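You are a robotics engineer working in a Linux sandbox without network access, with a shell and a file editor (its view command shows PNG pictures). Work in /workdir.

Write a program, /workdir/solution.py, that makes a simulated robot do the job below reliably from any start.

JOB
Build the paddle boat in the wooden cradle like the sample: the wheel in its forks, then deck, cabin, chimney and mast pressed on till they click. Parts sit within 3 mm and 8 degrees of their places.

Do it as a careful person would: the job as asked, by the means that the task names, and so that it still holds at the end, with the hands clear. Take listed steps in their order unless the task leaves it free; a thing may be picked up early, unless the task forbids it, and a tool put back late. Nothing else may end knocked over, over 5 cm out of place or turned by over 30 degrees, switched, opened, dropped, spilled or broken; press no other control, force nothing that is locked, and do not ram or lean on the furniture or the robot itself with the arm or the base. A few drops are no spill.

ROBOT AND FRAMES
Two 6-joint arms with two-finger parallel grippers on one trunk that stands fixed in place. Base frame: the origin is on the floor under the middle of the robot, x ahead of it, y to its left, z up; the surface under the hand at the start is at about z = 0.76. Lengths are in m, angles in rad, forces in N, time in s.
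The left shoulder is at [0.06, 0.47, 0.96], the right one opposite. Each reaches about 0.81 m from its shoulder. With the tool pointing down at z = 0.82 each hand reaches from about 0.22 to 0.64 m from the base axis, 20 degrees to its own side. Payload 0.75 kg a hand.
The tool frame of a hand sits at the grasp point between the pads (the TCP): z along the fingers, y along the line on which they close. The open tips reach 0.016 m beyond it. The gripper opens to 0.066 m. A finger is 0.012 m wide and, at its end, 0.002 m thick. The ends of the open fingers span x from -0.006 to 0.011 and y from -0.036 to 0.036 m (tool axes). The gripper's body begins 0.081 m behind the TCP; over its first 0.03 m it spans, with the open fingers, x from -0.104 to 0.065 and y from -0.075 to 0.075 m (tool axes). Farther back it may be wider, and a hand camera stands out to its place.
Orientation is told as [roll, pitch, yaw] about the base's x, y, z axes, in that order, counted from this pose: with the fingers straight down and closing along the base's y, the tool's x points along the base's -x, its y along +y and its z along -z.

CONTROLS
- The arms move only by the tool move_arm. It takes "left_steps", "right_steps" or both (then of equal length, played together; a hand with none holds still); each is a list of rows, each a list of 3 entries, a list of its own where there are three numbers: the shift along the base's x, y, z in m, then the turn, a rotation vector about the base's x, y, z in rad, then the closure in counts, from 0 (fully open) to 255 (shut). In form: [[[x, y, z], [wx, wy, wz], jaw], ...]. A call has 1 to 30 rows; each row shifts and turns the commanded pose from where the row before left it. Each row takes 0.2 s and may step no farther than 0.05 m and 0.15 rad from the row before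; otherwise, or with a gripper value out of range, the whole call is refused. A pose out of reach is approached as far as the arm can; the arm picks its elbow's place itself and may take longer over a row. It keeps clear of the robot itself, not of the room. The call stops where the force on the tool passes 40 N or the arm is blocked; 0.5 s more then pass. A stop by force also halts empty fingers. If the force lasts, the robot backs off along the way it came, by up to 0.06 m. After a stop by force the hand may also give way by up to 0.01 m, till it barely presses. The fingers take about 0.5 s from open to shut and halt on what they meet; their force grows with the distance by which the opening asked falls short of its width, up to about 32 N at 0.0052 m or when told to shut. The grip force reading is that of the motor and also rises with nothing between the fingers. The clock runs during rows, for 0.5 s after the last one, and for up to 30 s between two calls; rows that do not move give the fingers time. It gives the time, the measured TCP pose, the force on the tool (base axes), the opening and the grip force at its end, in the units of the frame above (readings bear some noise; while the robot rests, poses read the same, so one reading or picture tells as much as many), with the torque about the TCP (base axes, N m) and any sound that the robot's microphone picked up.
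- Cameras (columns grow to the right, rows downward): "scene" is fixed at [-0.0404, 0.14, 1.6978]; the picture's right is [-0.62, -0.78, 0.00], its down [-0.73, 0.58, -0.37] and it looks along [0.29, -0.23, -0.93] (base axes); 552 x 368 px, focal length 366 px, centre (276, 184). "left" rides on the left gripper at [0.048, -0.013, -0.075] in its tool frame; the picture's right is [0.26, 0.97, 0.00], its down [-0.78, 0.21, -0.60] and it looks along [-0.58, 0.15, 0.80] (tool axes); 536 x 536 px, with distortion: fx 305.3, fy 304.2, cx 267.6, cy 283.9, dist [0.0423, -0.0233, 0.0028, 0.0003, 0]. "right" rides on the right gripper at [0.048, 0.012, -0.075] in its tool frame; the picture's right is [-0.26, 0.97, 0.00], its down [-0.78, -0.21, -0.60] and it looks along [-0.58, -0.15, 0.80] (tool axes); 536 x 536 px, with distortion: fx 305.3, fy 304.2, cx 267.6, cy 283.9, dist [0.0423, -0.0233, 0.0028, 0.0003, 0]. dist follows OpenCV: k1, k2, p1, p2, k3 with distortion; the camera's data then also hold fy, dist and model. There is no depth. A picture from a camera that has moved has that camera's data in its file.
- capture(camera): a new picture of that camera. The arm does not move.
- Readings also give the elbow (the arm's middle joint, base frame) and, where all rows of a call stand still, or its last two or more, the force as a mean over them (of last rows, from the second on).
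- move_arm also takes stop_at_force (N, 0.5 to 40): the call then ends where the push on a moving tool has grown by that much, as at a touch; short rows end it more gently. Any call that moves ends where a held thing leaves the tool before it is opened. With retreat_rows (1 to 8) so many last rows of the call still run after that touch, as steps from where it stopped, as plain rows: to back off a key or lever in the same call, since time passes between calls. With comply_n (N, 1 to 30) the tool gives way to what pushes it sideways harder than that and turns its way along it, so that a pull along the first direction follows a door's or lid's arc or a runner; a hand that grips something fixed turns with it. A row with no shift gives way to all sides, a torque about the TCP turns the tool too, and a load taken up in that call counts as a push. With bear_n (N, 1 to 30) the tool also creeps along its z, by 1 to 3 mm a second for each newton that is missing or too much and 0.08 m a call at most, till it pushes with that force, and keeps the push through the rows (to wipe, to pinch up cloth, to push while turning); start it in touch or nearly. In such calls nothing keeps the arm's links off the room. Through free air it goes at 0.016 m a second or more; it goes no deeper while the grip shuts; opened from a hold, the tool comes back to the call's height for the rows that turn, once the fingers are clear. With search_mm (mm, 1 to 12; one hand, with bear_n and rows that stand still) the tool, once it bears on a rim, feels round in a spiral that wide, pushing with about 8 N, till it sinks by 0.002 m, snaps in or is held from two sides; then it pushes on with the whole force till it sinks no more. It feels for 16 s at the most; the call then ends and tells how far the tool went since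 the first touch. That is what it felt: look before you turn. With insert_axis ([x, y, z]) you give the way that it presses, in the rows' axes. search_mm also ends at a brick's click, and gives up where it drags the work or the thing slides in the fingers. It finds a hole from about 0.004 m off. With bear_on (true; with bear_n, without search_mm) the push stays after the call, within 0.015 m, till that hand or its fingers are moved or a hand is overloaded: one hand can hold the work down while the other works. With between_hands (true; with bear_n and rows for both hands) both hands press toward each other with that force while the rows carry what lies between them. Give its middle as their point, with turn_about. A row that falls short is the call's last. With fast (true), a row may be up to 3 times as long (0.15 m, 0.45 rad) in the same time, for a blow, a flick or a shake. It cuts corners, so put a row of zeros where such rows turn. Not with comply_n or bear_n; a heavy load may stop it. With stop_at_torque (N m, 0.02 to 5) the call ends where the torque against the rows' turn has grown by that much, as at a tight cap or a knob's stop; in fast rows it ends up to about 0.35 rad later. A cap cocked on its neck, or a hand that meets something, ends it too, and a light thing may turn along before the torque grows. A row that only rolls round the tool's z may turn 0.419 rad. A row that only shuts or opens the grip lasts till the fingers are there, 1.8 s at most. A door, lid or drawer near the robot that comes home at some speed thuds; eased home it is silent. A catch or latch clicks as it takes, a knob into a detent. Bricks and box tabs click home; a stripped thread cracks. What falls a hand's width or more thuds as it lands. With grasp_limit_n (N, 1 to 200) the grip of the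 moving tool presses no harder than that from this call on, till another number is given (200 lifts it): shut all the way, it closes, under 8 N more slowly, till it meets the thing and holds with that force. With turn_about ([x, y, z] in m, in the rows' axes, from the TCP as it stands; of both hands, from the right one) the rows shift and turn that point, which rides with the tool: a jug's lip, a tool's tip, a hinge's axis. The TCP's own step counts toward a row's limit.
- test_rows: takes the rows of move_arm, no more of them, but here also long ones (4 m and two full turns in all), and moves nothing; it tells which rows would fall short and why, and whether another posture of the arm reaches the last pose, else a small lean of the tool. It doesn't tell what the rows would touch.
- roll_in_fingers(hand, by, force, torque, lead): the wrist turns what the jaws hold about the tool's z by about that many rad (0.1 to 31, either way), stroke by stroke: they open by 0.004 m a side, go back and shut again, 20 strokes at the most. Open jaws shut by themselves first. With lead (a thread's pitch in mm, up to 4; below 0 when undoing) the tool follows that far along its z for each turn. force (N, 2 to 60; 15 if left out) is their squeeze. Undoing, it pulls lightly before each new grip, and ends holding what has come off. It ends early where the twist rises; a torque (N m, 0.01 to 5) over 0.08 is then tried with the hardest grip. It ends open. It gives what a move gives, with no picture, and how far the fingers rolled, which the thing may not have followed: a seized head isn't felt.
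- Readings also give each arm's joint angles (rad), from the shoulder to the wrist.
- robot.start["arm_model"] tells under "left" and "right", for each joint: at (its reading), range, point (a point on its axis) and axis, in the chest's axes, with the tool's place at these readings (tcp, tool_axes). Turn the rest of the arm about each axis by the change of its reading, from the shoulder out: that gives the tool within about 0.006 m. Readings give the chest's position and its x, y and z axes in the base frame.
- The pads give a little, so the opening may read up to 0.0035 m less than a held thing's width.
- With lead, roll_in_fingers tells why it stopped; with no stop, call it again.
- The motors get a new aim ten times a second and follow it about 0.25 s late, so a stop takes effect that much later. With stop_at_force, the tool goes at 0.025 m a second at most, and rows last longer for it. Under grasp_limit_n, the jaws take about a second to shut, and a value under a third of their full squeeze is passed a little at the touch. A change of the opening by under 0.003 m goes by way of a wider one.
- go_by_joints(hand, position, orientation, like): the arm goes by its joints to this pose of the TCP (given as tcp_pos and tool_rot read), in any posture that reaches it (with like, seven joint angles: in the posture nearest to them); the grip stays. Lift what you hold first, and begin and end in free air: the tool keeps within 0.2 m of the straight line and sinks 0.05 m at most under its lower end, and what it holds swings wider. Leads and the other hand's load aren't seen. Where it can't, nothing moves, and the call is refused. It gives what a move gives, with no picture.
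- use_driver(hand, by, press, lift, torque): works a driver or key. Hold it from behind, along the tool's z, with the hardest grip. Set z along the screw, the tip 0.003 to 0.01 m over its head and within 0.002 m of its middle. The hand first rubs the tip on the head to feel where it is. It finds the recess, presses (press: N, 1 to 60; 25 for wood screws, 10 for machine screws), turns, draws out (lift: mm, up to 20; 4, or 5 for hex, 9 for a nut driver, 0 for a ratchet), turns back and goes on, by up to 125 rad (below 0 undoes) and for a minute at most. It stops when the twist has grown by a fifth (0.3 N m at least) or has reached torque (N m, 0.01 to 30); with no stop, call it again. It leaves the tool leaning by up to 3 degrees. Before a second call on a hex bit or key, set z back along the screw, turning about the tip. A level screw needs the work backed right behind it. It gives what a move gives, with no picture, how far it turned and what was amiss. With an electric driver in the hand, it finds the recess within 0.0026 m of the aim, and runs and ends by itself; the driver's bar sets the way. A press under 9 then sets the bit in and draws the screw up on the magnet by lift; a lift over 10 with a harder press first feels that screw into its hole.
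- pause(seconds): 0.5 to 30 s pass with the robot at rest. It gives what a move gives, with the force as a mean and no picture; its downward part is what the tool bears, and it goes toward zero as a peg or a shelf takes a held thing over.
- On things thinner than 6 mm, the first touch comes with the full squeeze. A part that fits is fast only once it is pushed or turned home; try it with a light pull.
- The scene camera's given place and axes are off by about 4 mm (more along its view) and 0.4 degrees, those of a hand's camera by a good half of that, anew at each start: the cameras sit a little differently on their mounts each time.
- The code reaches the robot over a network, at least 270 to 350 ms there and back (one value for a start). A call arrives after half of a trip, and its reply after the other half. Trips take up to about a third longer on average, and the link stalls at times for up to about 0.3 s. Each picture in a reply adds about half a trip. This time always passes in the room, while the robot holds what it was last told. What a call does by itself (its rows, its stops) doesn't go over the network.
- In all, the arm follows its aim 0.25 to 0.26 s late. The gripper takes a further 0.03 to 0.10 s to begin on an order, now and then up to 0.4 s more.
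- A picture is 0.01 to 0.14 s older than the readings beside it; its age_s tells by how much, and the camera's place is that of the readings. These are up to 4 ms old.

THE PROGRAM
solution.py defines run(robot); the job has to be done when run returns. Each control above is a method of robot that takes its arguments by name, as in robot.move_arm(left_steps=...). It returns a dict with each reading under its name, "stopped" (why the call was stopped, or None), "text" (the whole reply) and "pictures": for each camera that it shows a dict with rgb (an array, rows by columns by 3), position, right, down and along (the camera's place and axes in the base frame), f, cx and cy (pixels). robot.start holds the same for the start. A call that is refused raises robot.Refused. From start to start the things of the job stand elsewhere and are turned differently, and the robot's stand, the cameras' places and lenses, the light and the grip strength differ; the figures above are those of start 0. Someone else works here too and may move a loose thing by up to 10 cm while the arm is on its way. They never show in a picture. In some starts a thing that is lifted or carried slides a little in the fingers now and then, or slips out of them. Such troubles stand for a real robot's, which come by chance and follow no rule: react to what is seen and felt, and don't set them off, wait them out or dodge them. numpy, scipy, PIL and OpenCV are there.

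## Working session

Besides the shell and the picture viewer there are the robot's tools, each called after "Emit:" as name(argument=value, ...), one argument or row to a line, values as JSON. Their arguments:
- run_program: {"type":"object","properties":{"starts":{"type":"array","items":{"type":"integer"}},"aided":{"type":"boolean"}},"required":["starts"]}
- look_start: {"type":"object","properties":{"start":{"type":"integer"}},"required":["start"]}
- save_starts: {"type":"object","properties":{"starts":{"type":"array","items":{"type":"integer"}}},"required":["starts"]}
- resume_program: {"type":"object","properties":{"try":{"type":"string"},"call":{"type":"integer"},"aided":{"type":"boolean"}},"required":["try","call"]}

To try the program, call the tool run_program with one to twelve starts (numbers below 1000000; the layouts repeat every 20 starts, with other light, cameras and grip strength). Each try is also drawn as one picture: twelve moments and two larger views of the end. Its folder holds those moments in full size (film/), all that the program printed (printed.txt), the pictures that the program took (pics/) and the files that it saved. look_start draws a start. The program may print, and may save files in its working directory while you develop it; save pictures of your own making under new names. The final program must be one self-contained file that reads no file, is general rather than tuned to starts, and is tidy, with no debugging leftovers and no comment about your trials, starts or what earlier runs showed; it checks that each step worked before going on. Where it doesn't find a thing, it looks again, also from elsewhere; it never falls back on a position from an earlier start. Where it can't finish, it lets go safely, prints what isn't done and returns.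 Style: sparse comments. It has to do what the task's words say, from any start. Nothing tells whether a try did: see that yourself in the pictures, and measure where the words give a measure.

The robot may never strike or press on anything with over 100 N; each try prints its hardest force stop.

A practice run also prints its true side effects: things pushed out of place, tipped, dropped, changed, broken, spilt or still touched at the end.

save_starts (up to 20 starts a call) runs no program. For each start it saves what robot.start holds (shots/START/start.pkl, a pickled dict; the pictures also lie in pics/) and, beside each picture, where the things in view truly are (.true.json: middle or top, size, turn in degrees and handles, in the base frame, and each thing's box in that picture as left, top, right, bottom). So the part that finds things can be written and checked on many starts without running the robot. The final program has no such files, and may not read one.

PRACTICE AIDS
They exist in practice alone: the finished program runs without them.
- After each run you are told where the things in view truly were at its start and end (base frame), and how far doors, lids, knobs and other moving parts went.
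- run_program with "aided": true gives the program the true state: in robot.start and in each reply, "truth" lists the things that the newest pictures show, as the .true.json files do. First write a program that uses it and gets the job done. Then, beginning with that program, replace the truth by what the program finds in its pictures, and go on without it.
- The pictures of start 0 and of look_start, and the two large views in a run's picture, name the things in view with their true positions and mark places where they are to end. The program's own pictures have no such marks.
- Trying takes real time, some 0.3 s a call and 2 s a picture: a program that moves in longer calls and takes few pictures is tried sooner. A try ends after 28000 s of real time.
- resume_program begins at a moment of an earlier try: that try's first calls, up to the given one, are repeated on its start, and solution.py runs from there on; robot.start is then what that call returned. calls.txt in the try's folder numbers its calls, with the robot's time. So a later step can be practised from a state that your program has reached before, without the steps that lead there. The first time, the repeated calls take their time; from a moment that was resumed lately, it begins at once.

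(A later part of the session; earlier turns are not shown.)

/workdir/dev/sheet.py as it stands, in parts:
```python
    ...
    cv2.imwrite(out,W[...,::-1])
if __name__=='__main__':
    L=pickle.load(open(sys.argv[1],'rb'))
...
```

View /workdir/pics/a.png

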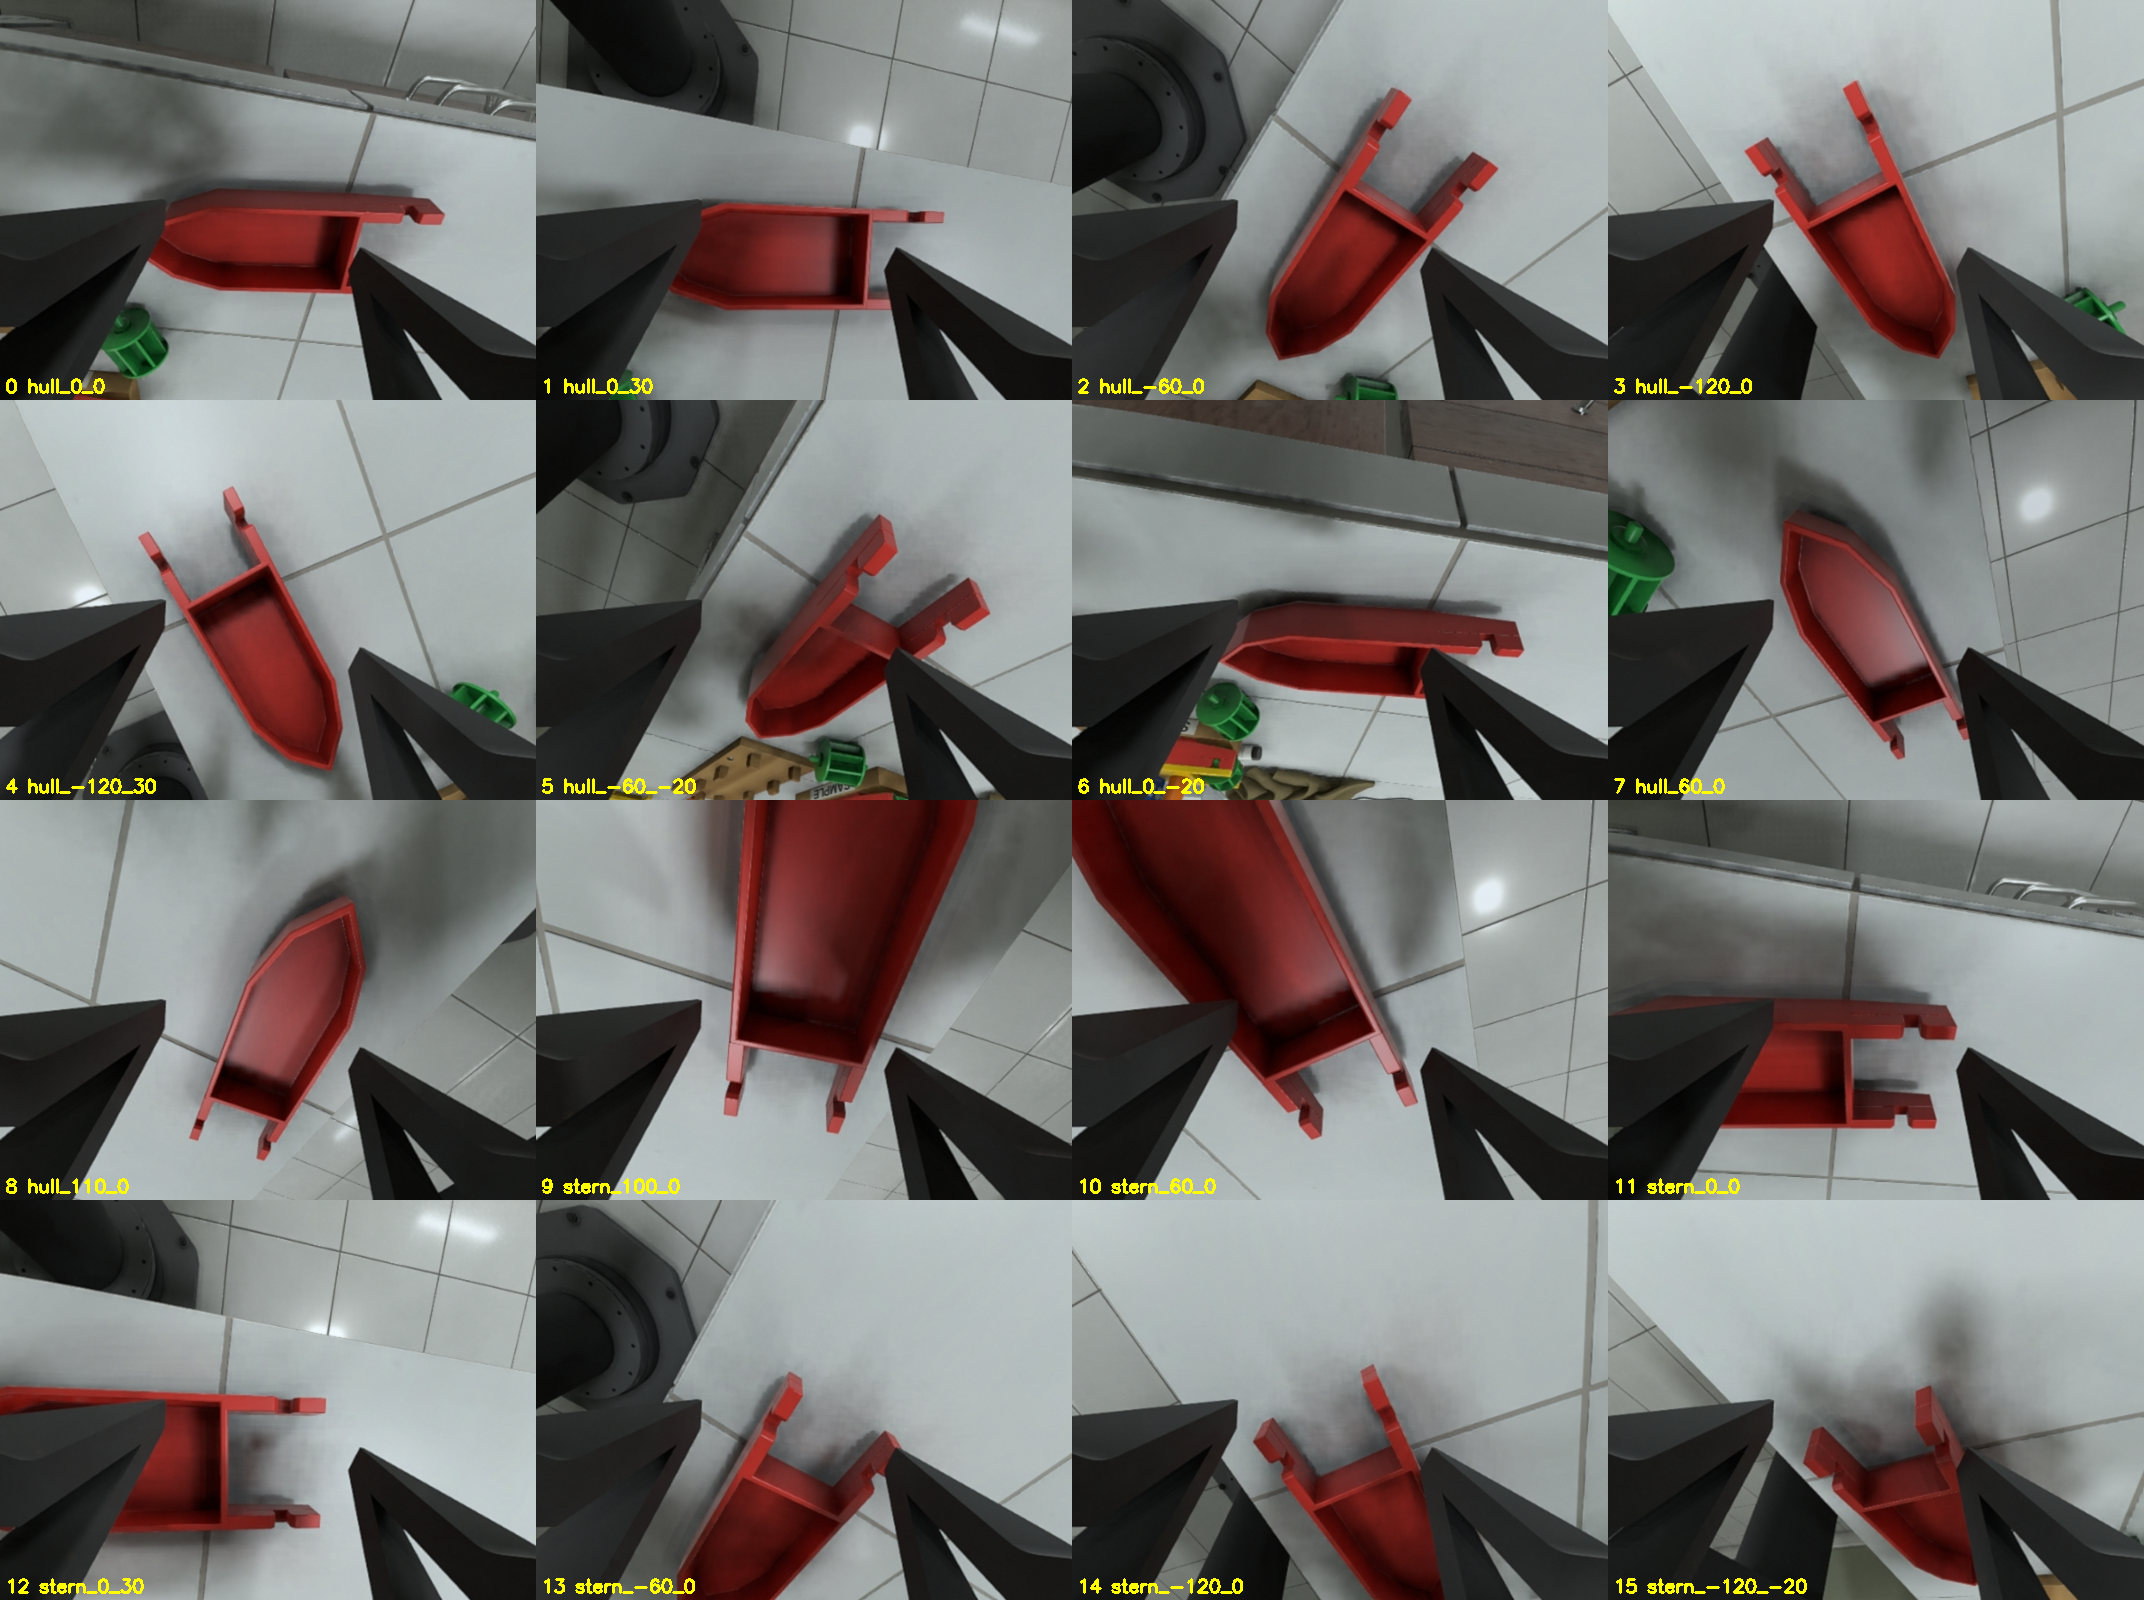

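View /workdir/pics/b.png

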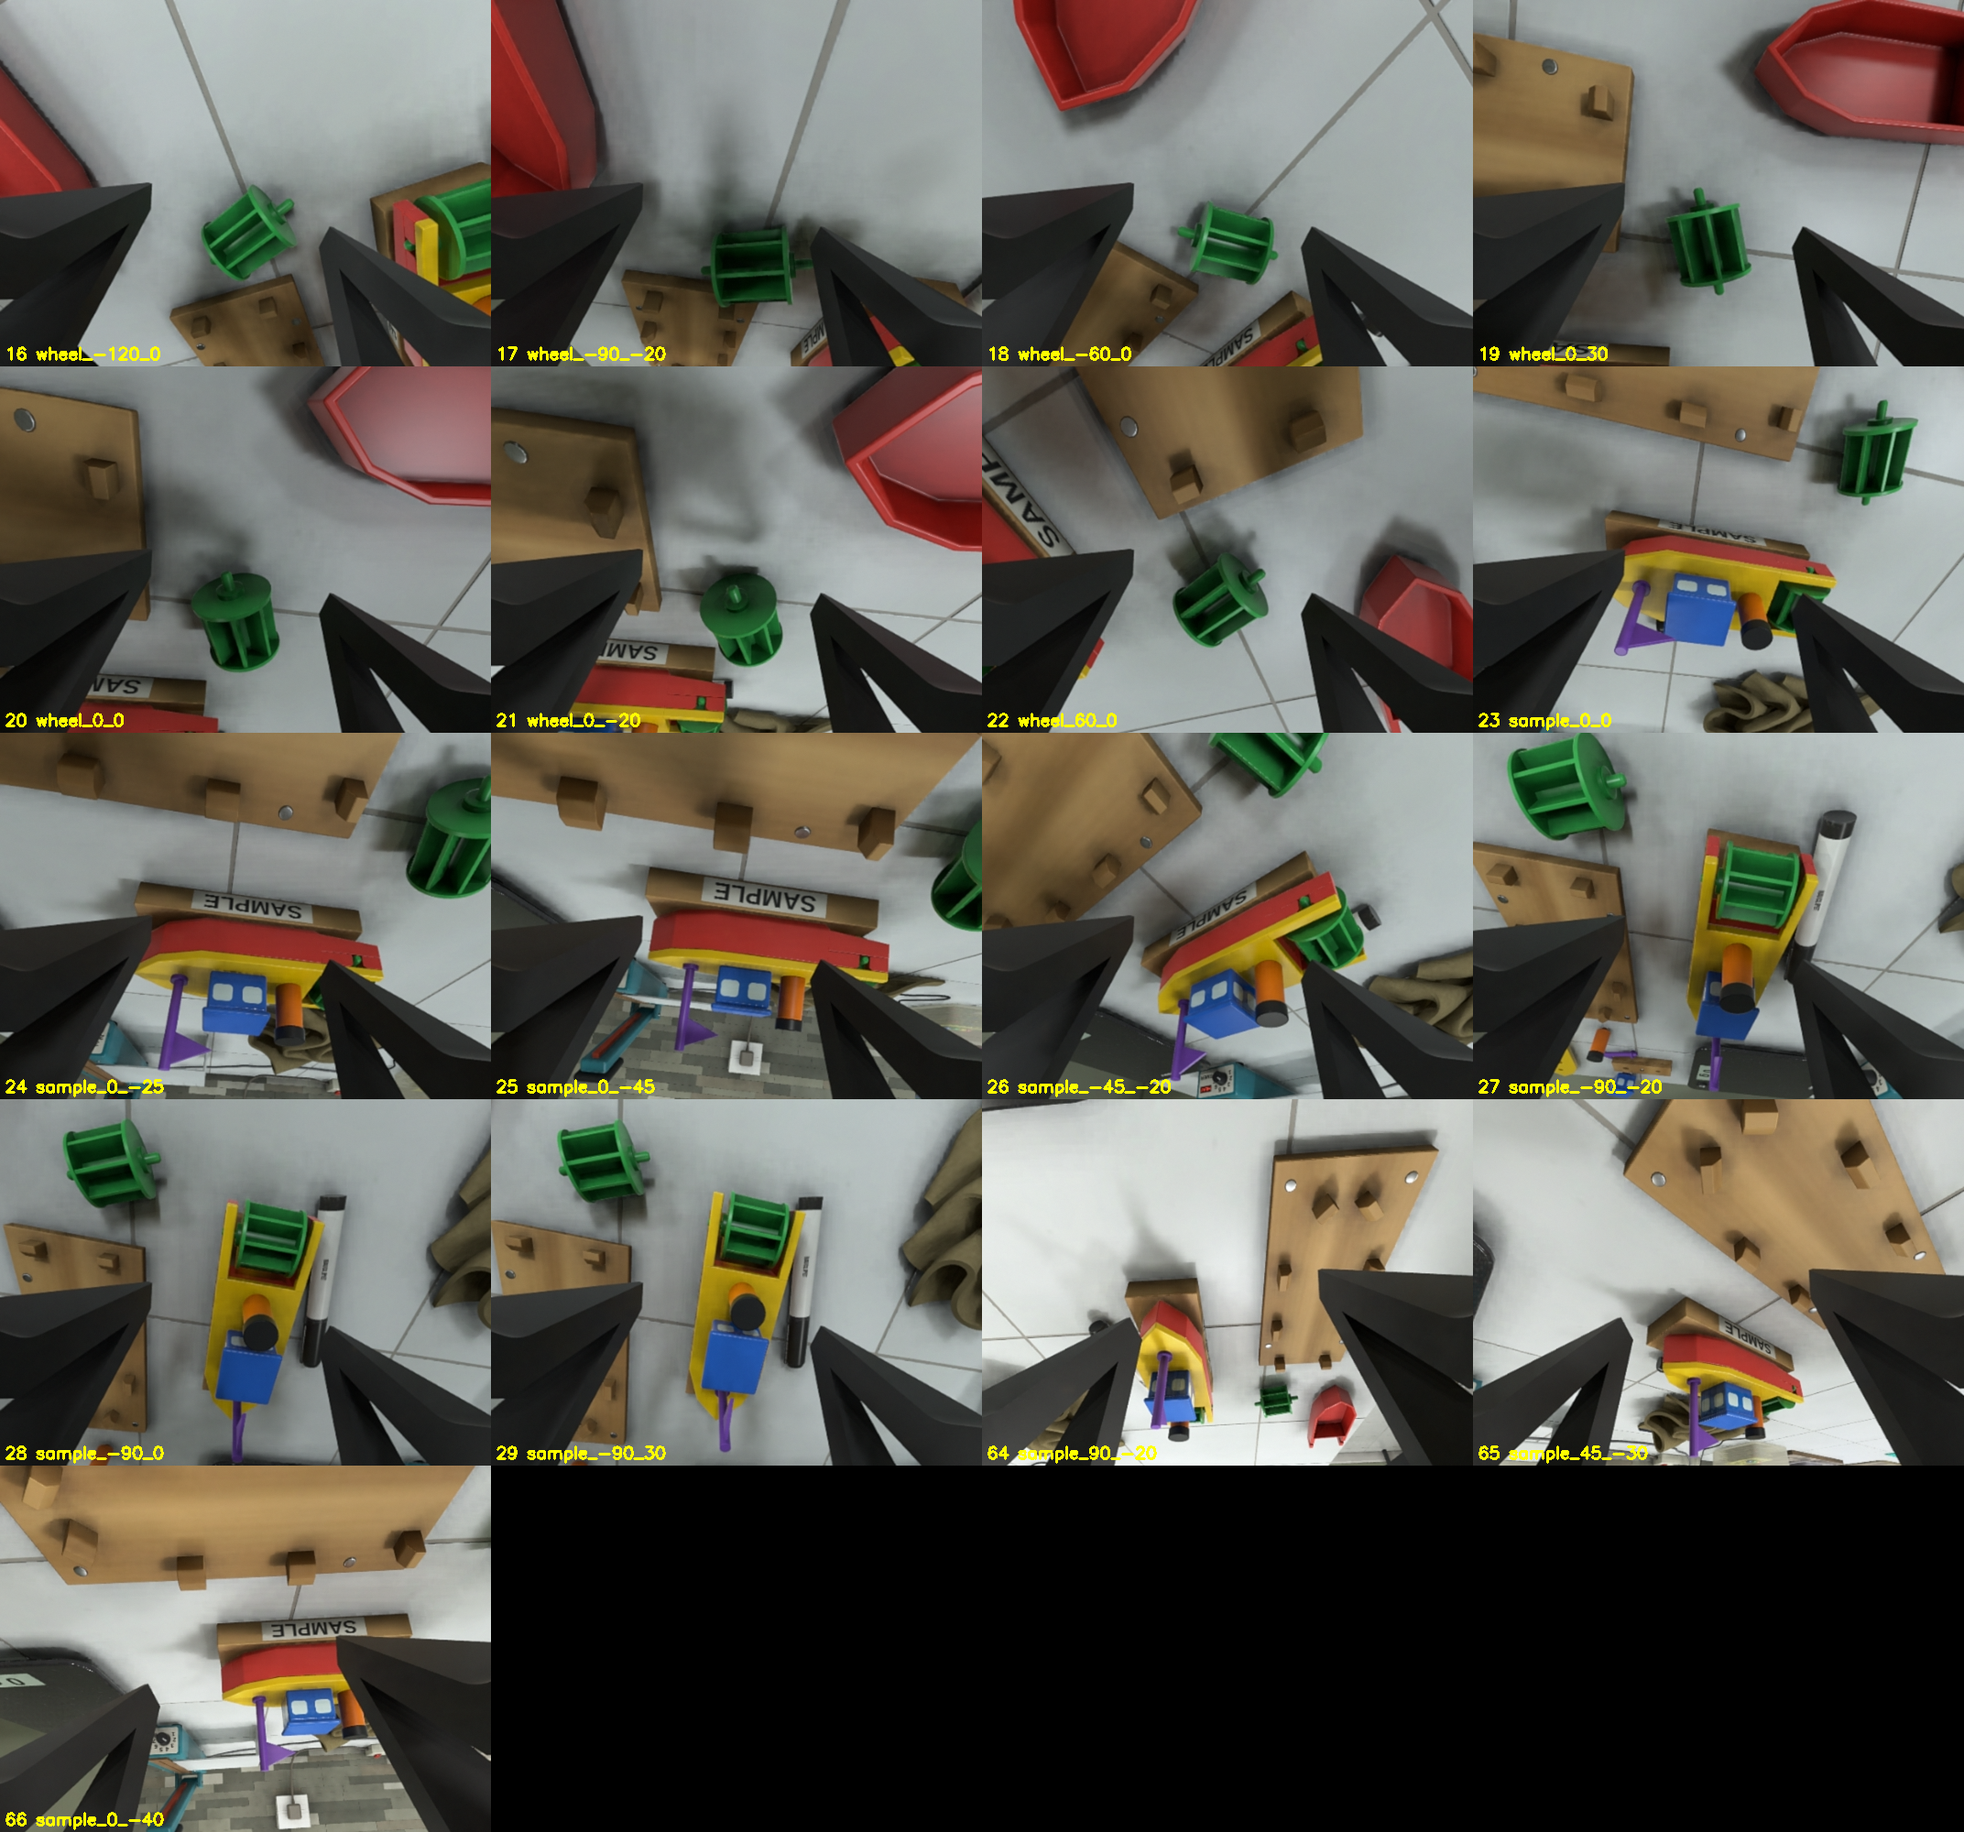

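View /workdir/pics/c.png

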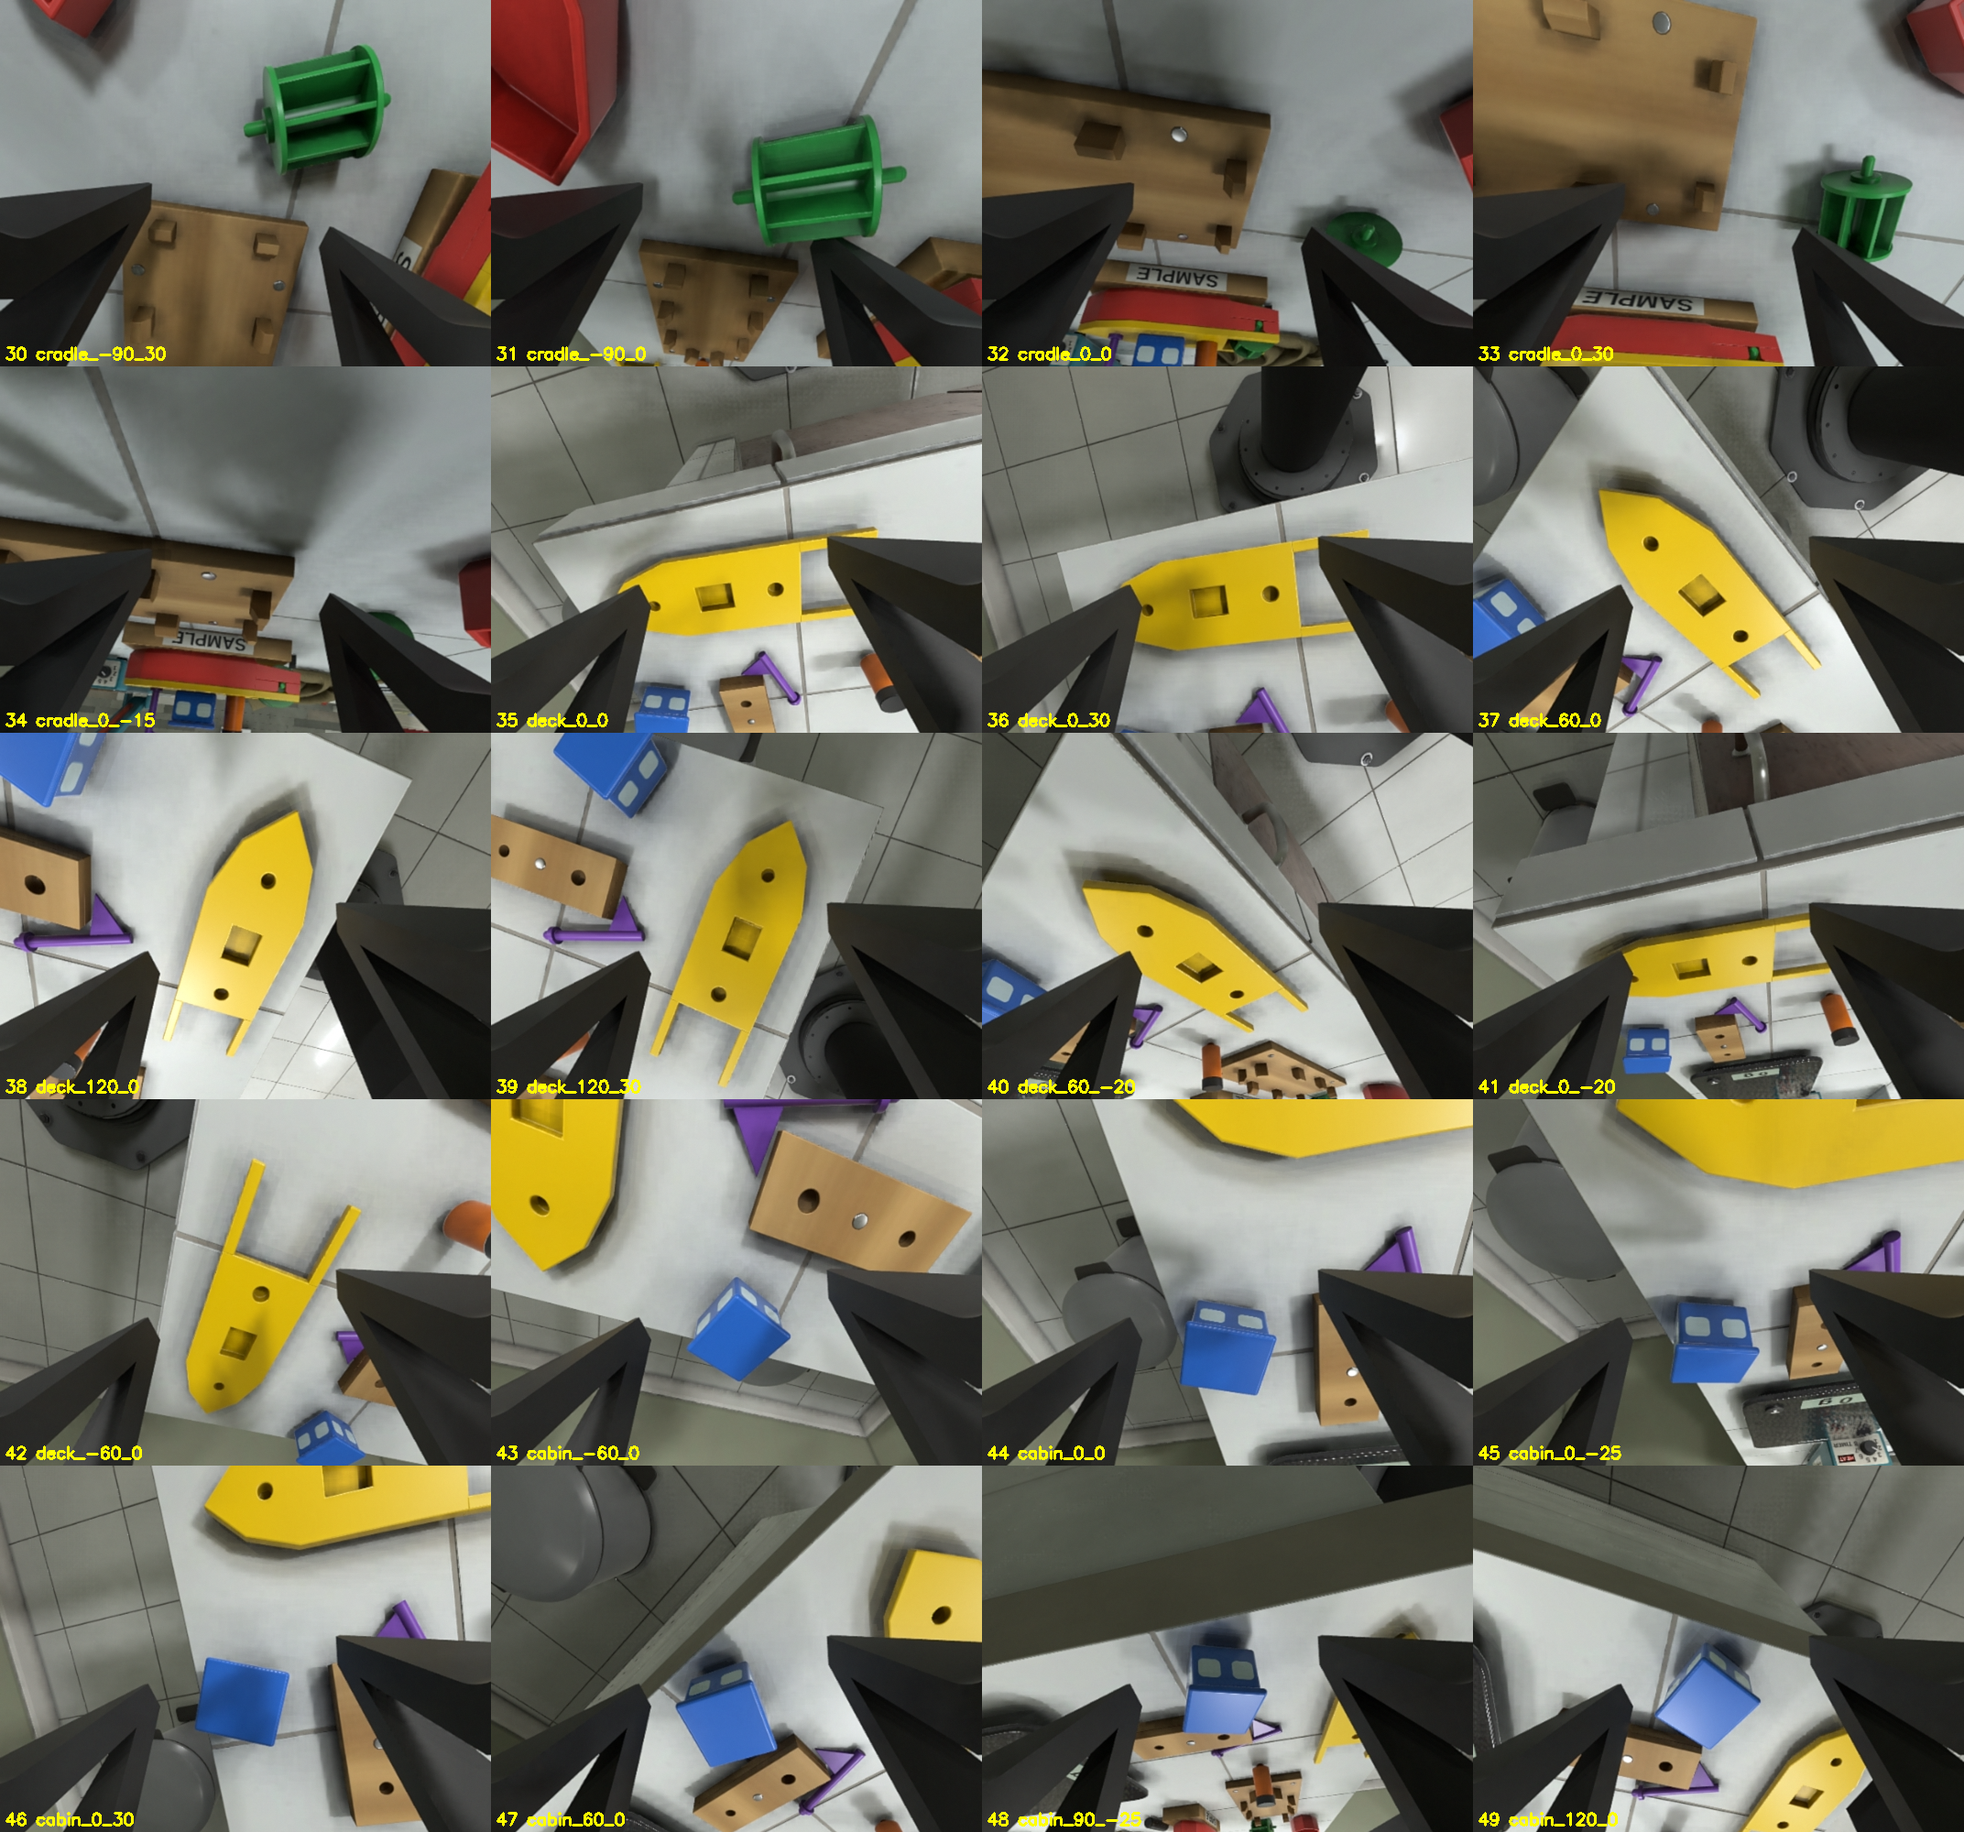

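View /workdir/pics/d.png

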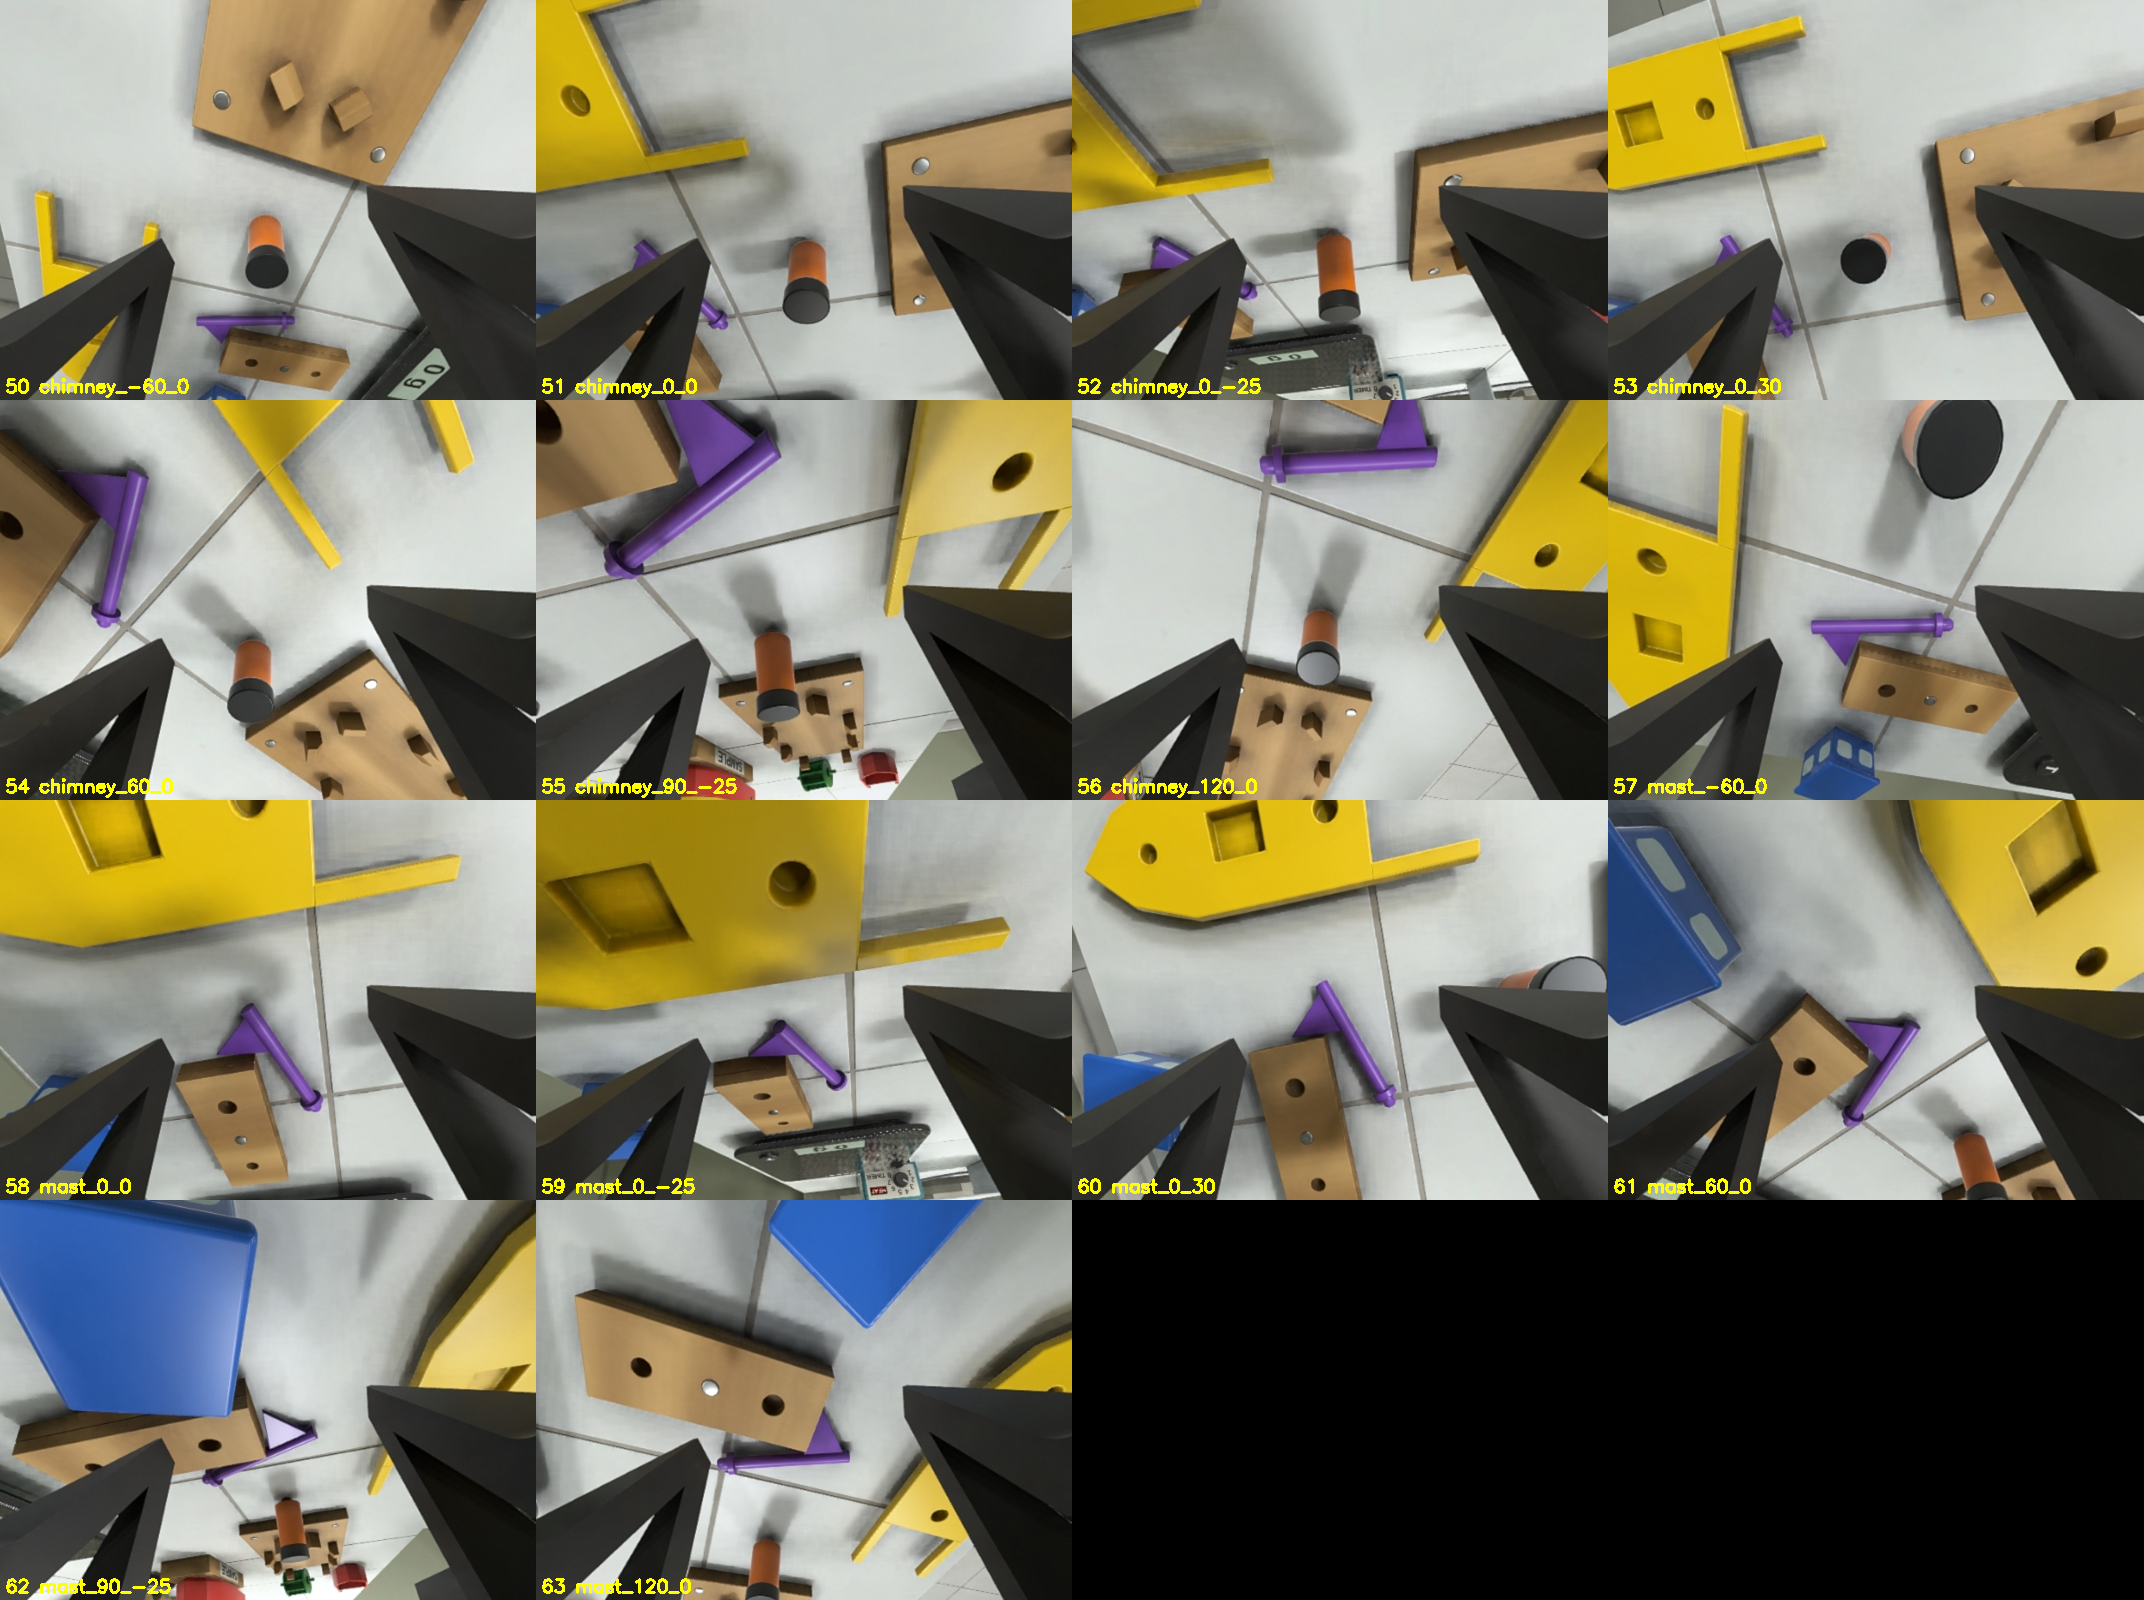

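```bash
cd /workdir; cat > dev/zoom.py <<'E'
import pickle,sys,cv2,numpy as np
def crop(im,x,y,w,h,s,grid=True,gain=1.0):
    c=im[y:y+h,x:x+w]
    if gain!=1: c=(255*(c/255.)**(1/gain)).astype(np.uint8)
    c=cv2.resize(c,None,fx=s,fy=s,interpolation=cv2.INTER_CUBIC)
    c=np.pad(c,((0,int(h*s)-c.shape[0]),(0,int(w*s)-c.shape[1]),(0,0)))
    if grid:
        for gx in range((x+19)//20*20,x+w,20):
            cv2.line(c,(int((gx-x+.5)*s),0),(int((gx-x+.5)*s),6),(0,255,255),1); cv2.putText(c,str(gx),(int((gx-x)*s)-10,16),0,0.33,(0,255,255),1)
        for gy in range((y+19)//20*20,y+h,20):
            cv2.line(c,(0,int((gy-y+.5)*s)),(6,int((gy-y+.5)*s)),(0,255,255),1); cv2.putText(c,str(gy),(8,int((gy-y)*s)+5),0,0.33,(0,255,255),1)
    return c
def tile(cs,cols):
    h=max(c.shape[0] for c in cs); w=max(c.shape[1] for c in cs)
    W=np.zeros(((len(cs)+cols-1)//cols*h,cols*w,3),np.uint8)
    for k,c in enumerate(cs): W[k//cols*h:k//cols*h+c.shape[0],k%cols*w:k%cols*w+c.shape[1]]=c
    return W
if __name__=='__main__':
    L=pickle.load(open(sys.argv[1],'rb'))
    w,h,s,cols=[int(v) for v in sys.argv[2].split(',')]
    cs=[]
    for a in sys.argv[3:]:
        i,x,y=[int(v) for v in a.split(',')]
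        cs.append(crop(L[i]['pic']['rgb'],x,y,w,h,s,gain=1.3))
    cv2.imwrite('/workdir/pics/z.png',tile(cs,cols)[...,::-1])
E
python3 dev/zoom.py runs/004_start2/log.pkl 130,110,4,3 6,330,190 11,265,170 9,170,210 50,255,50 34,100,200 25,70,30 55,0,90 56,170,10 59,170,40
```

```text
(no output)
```

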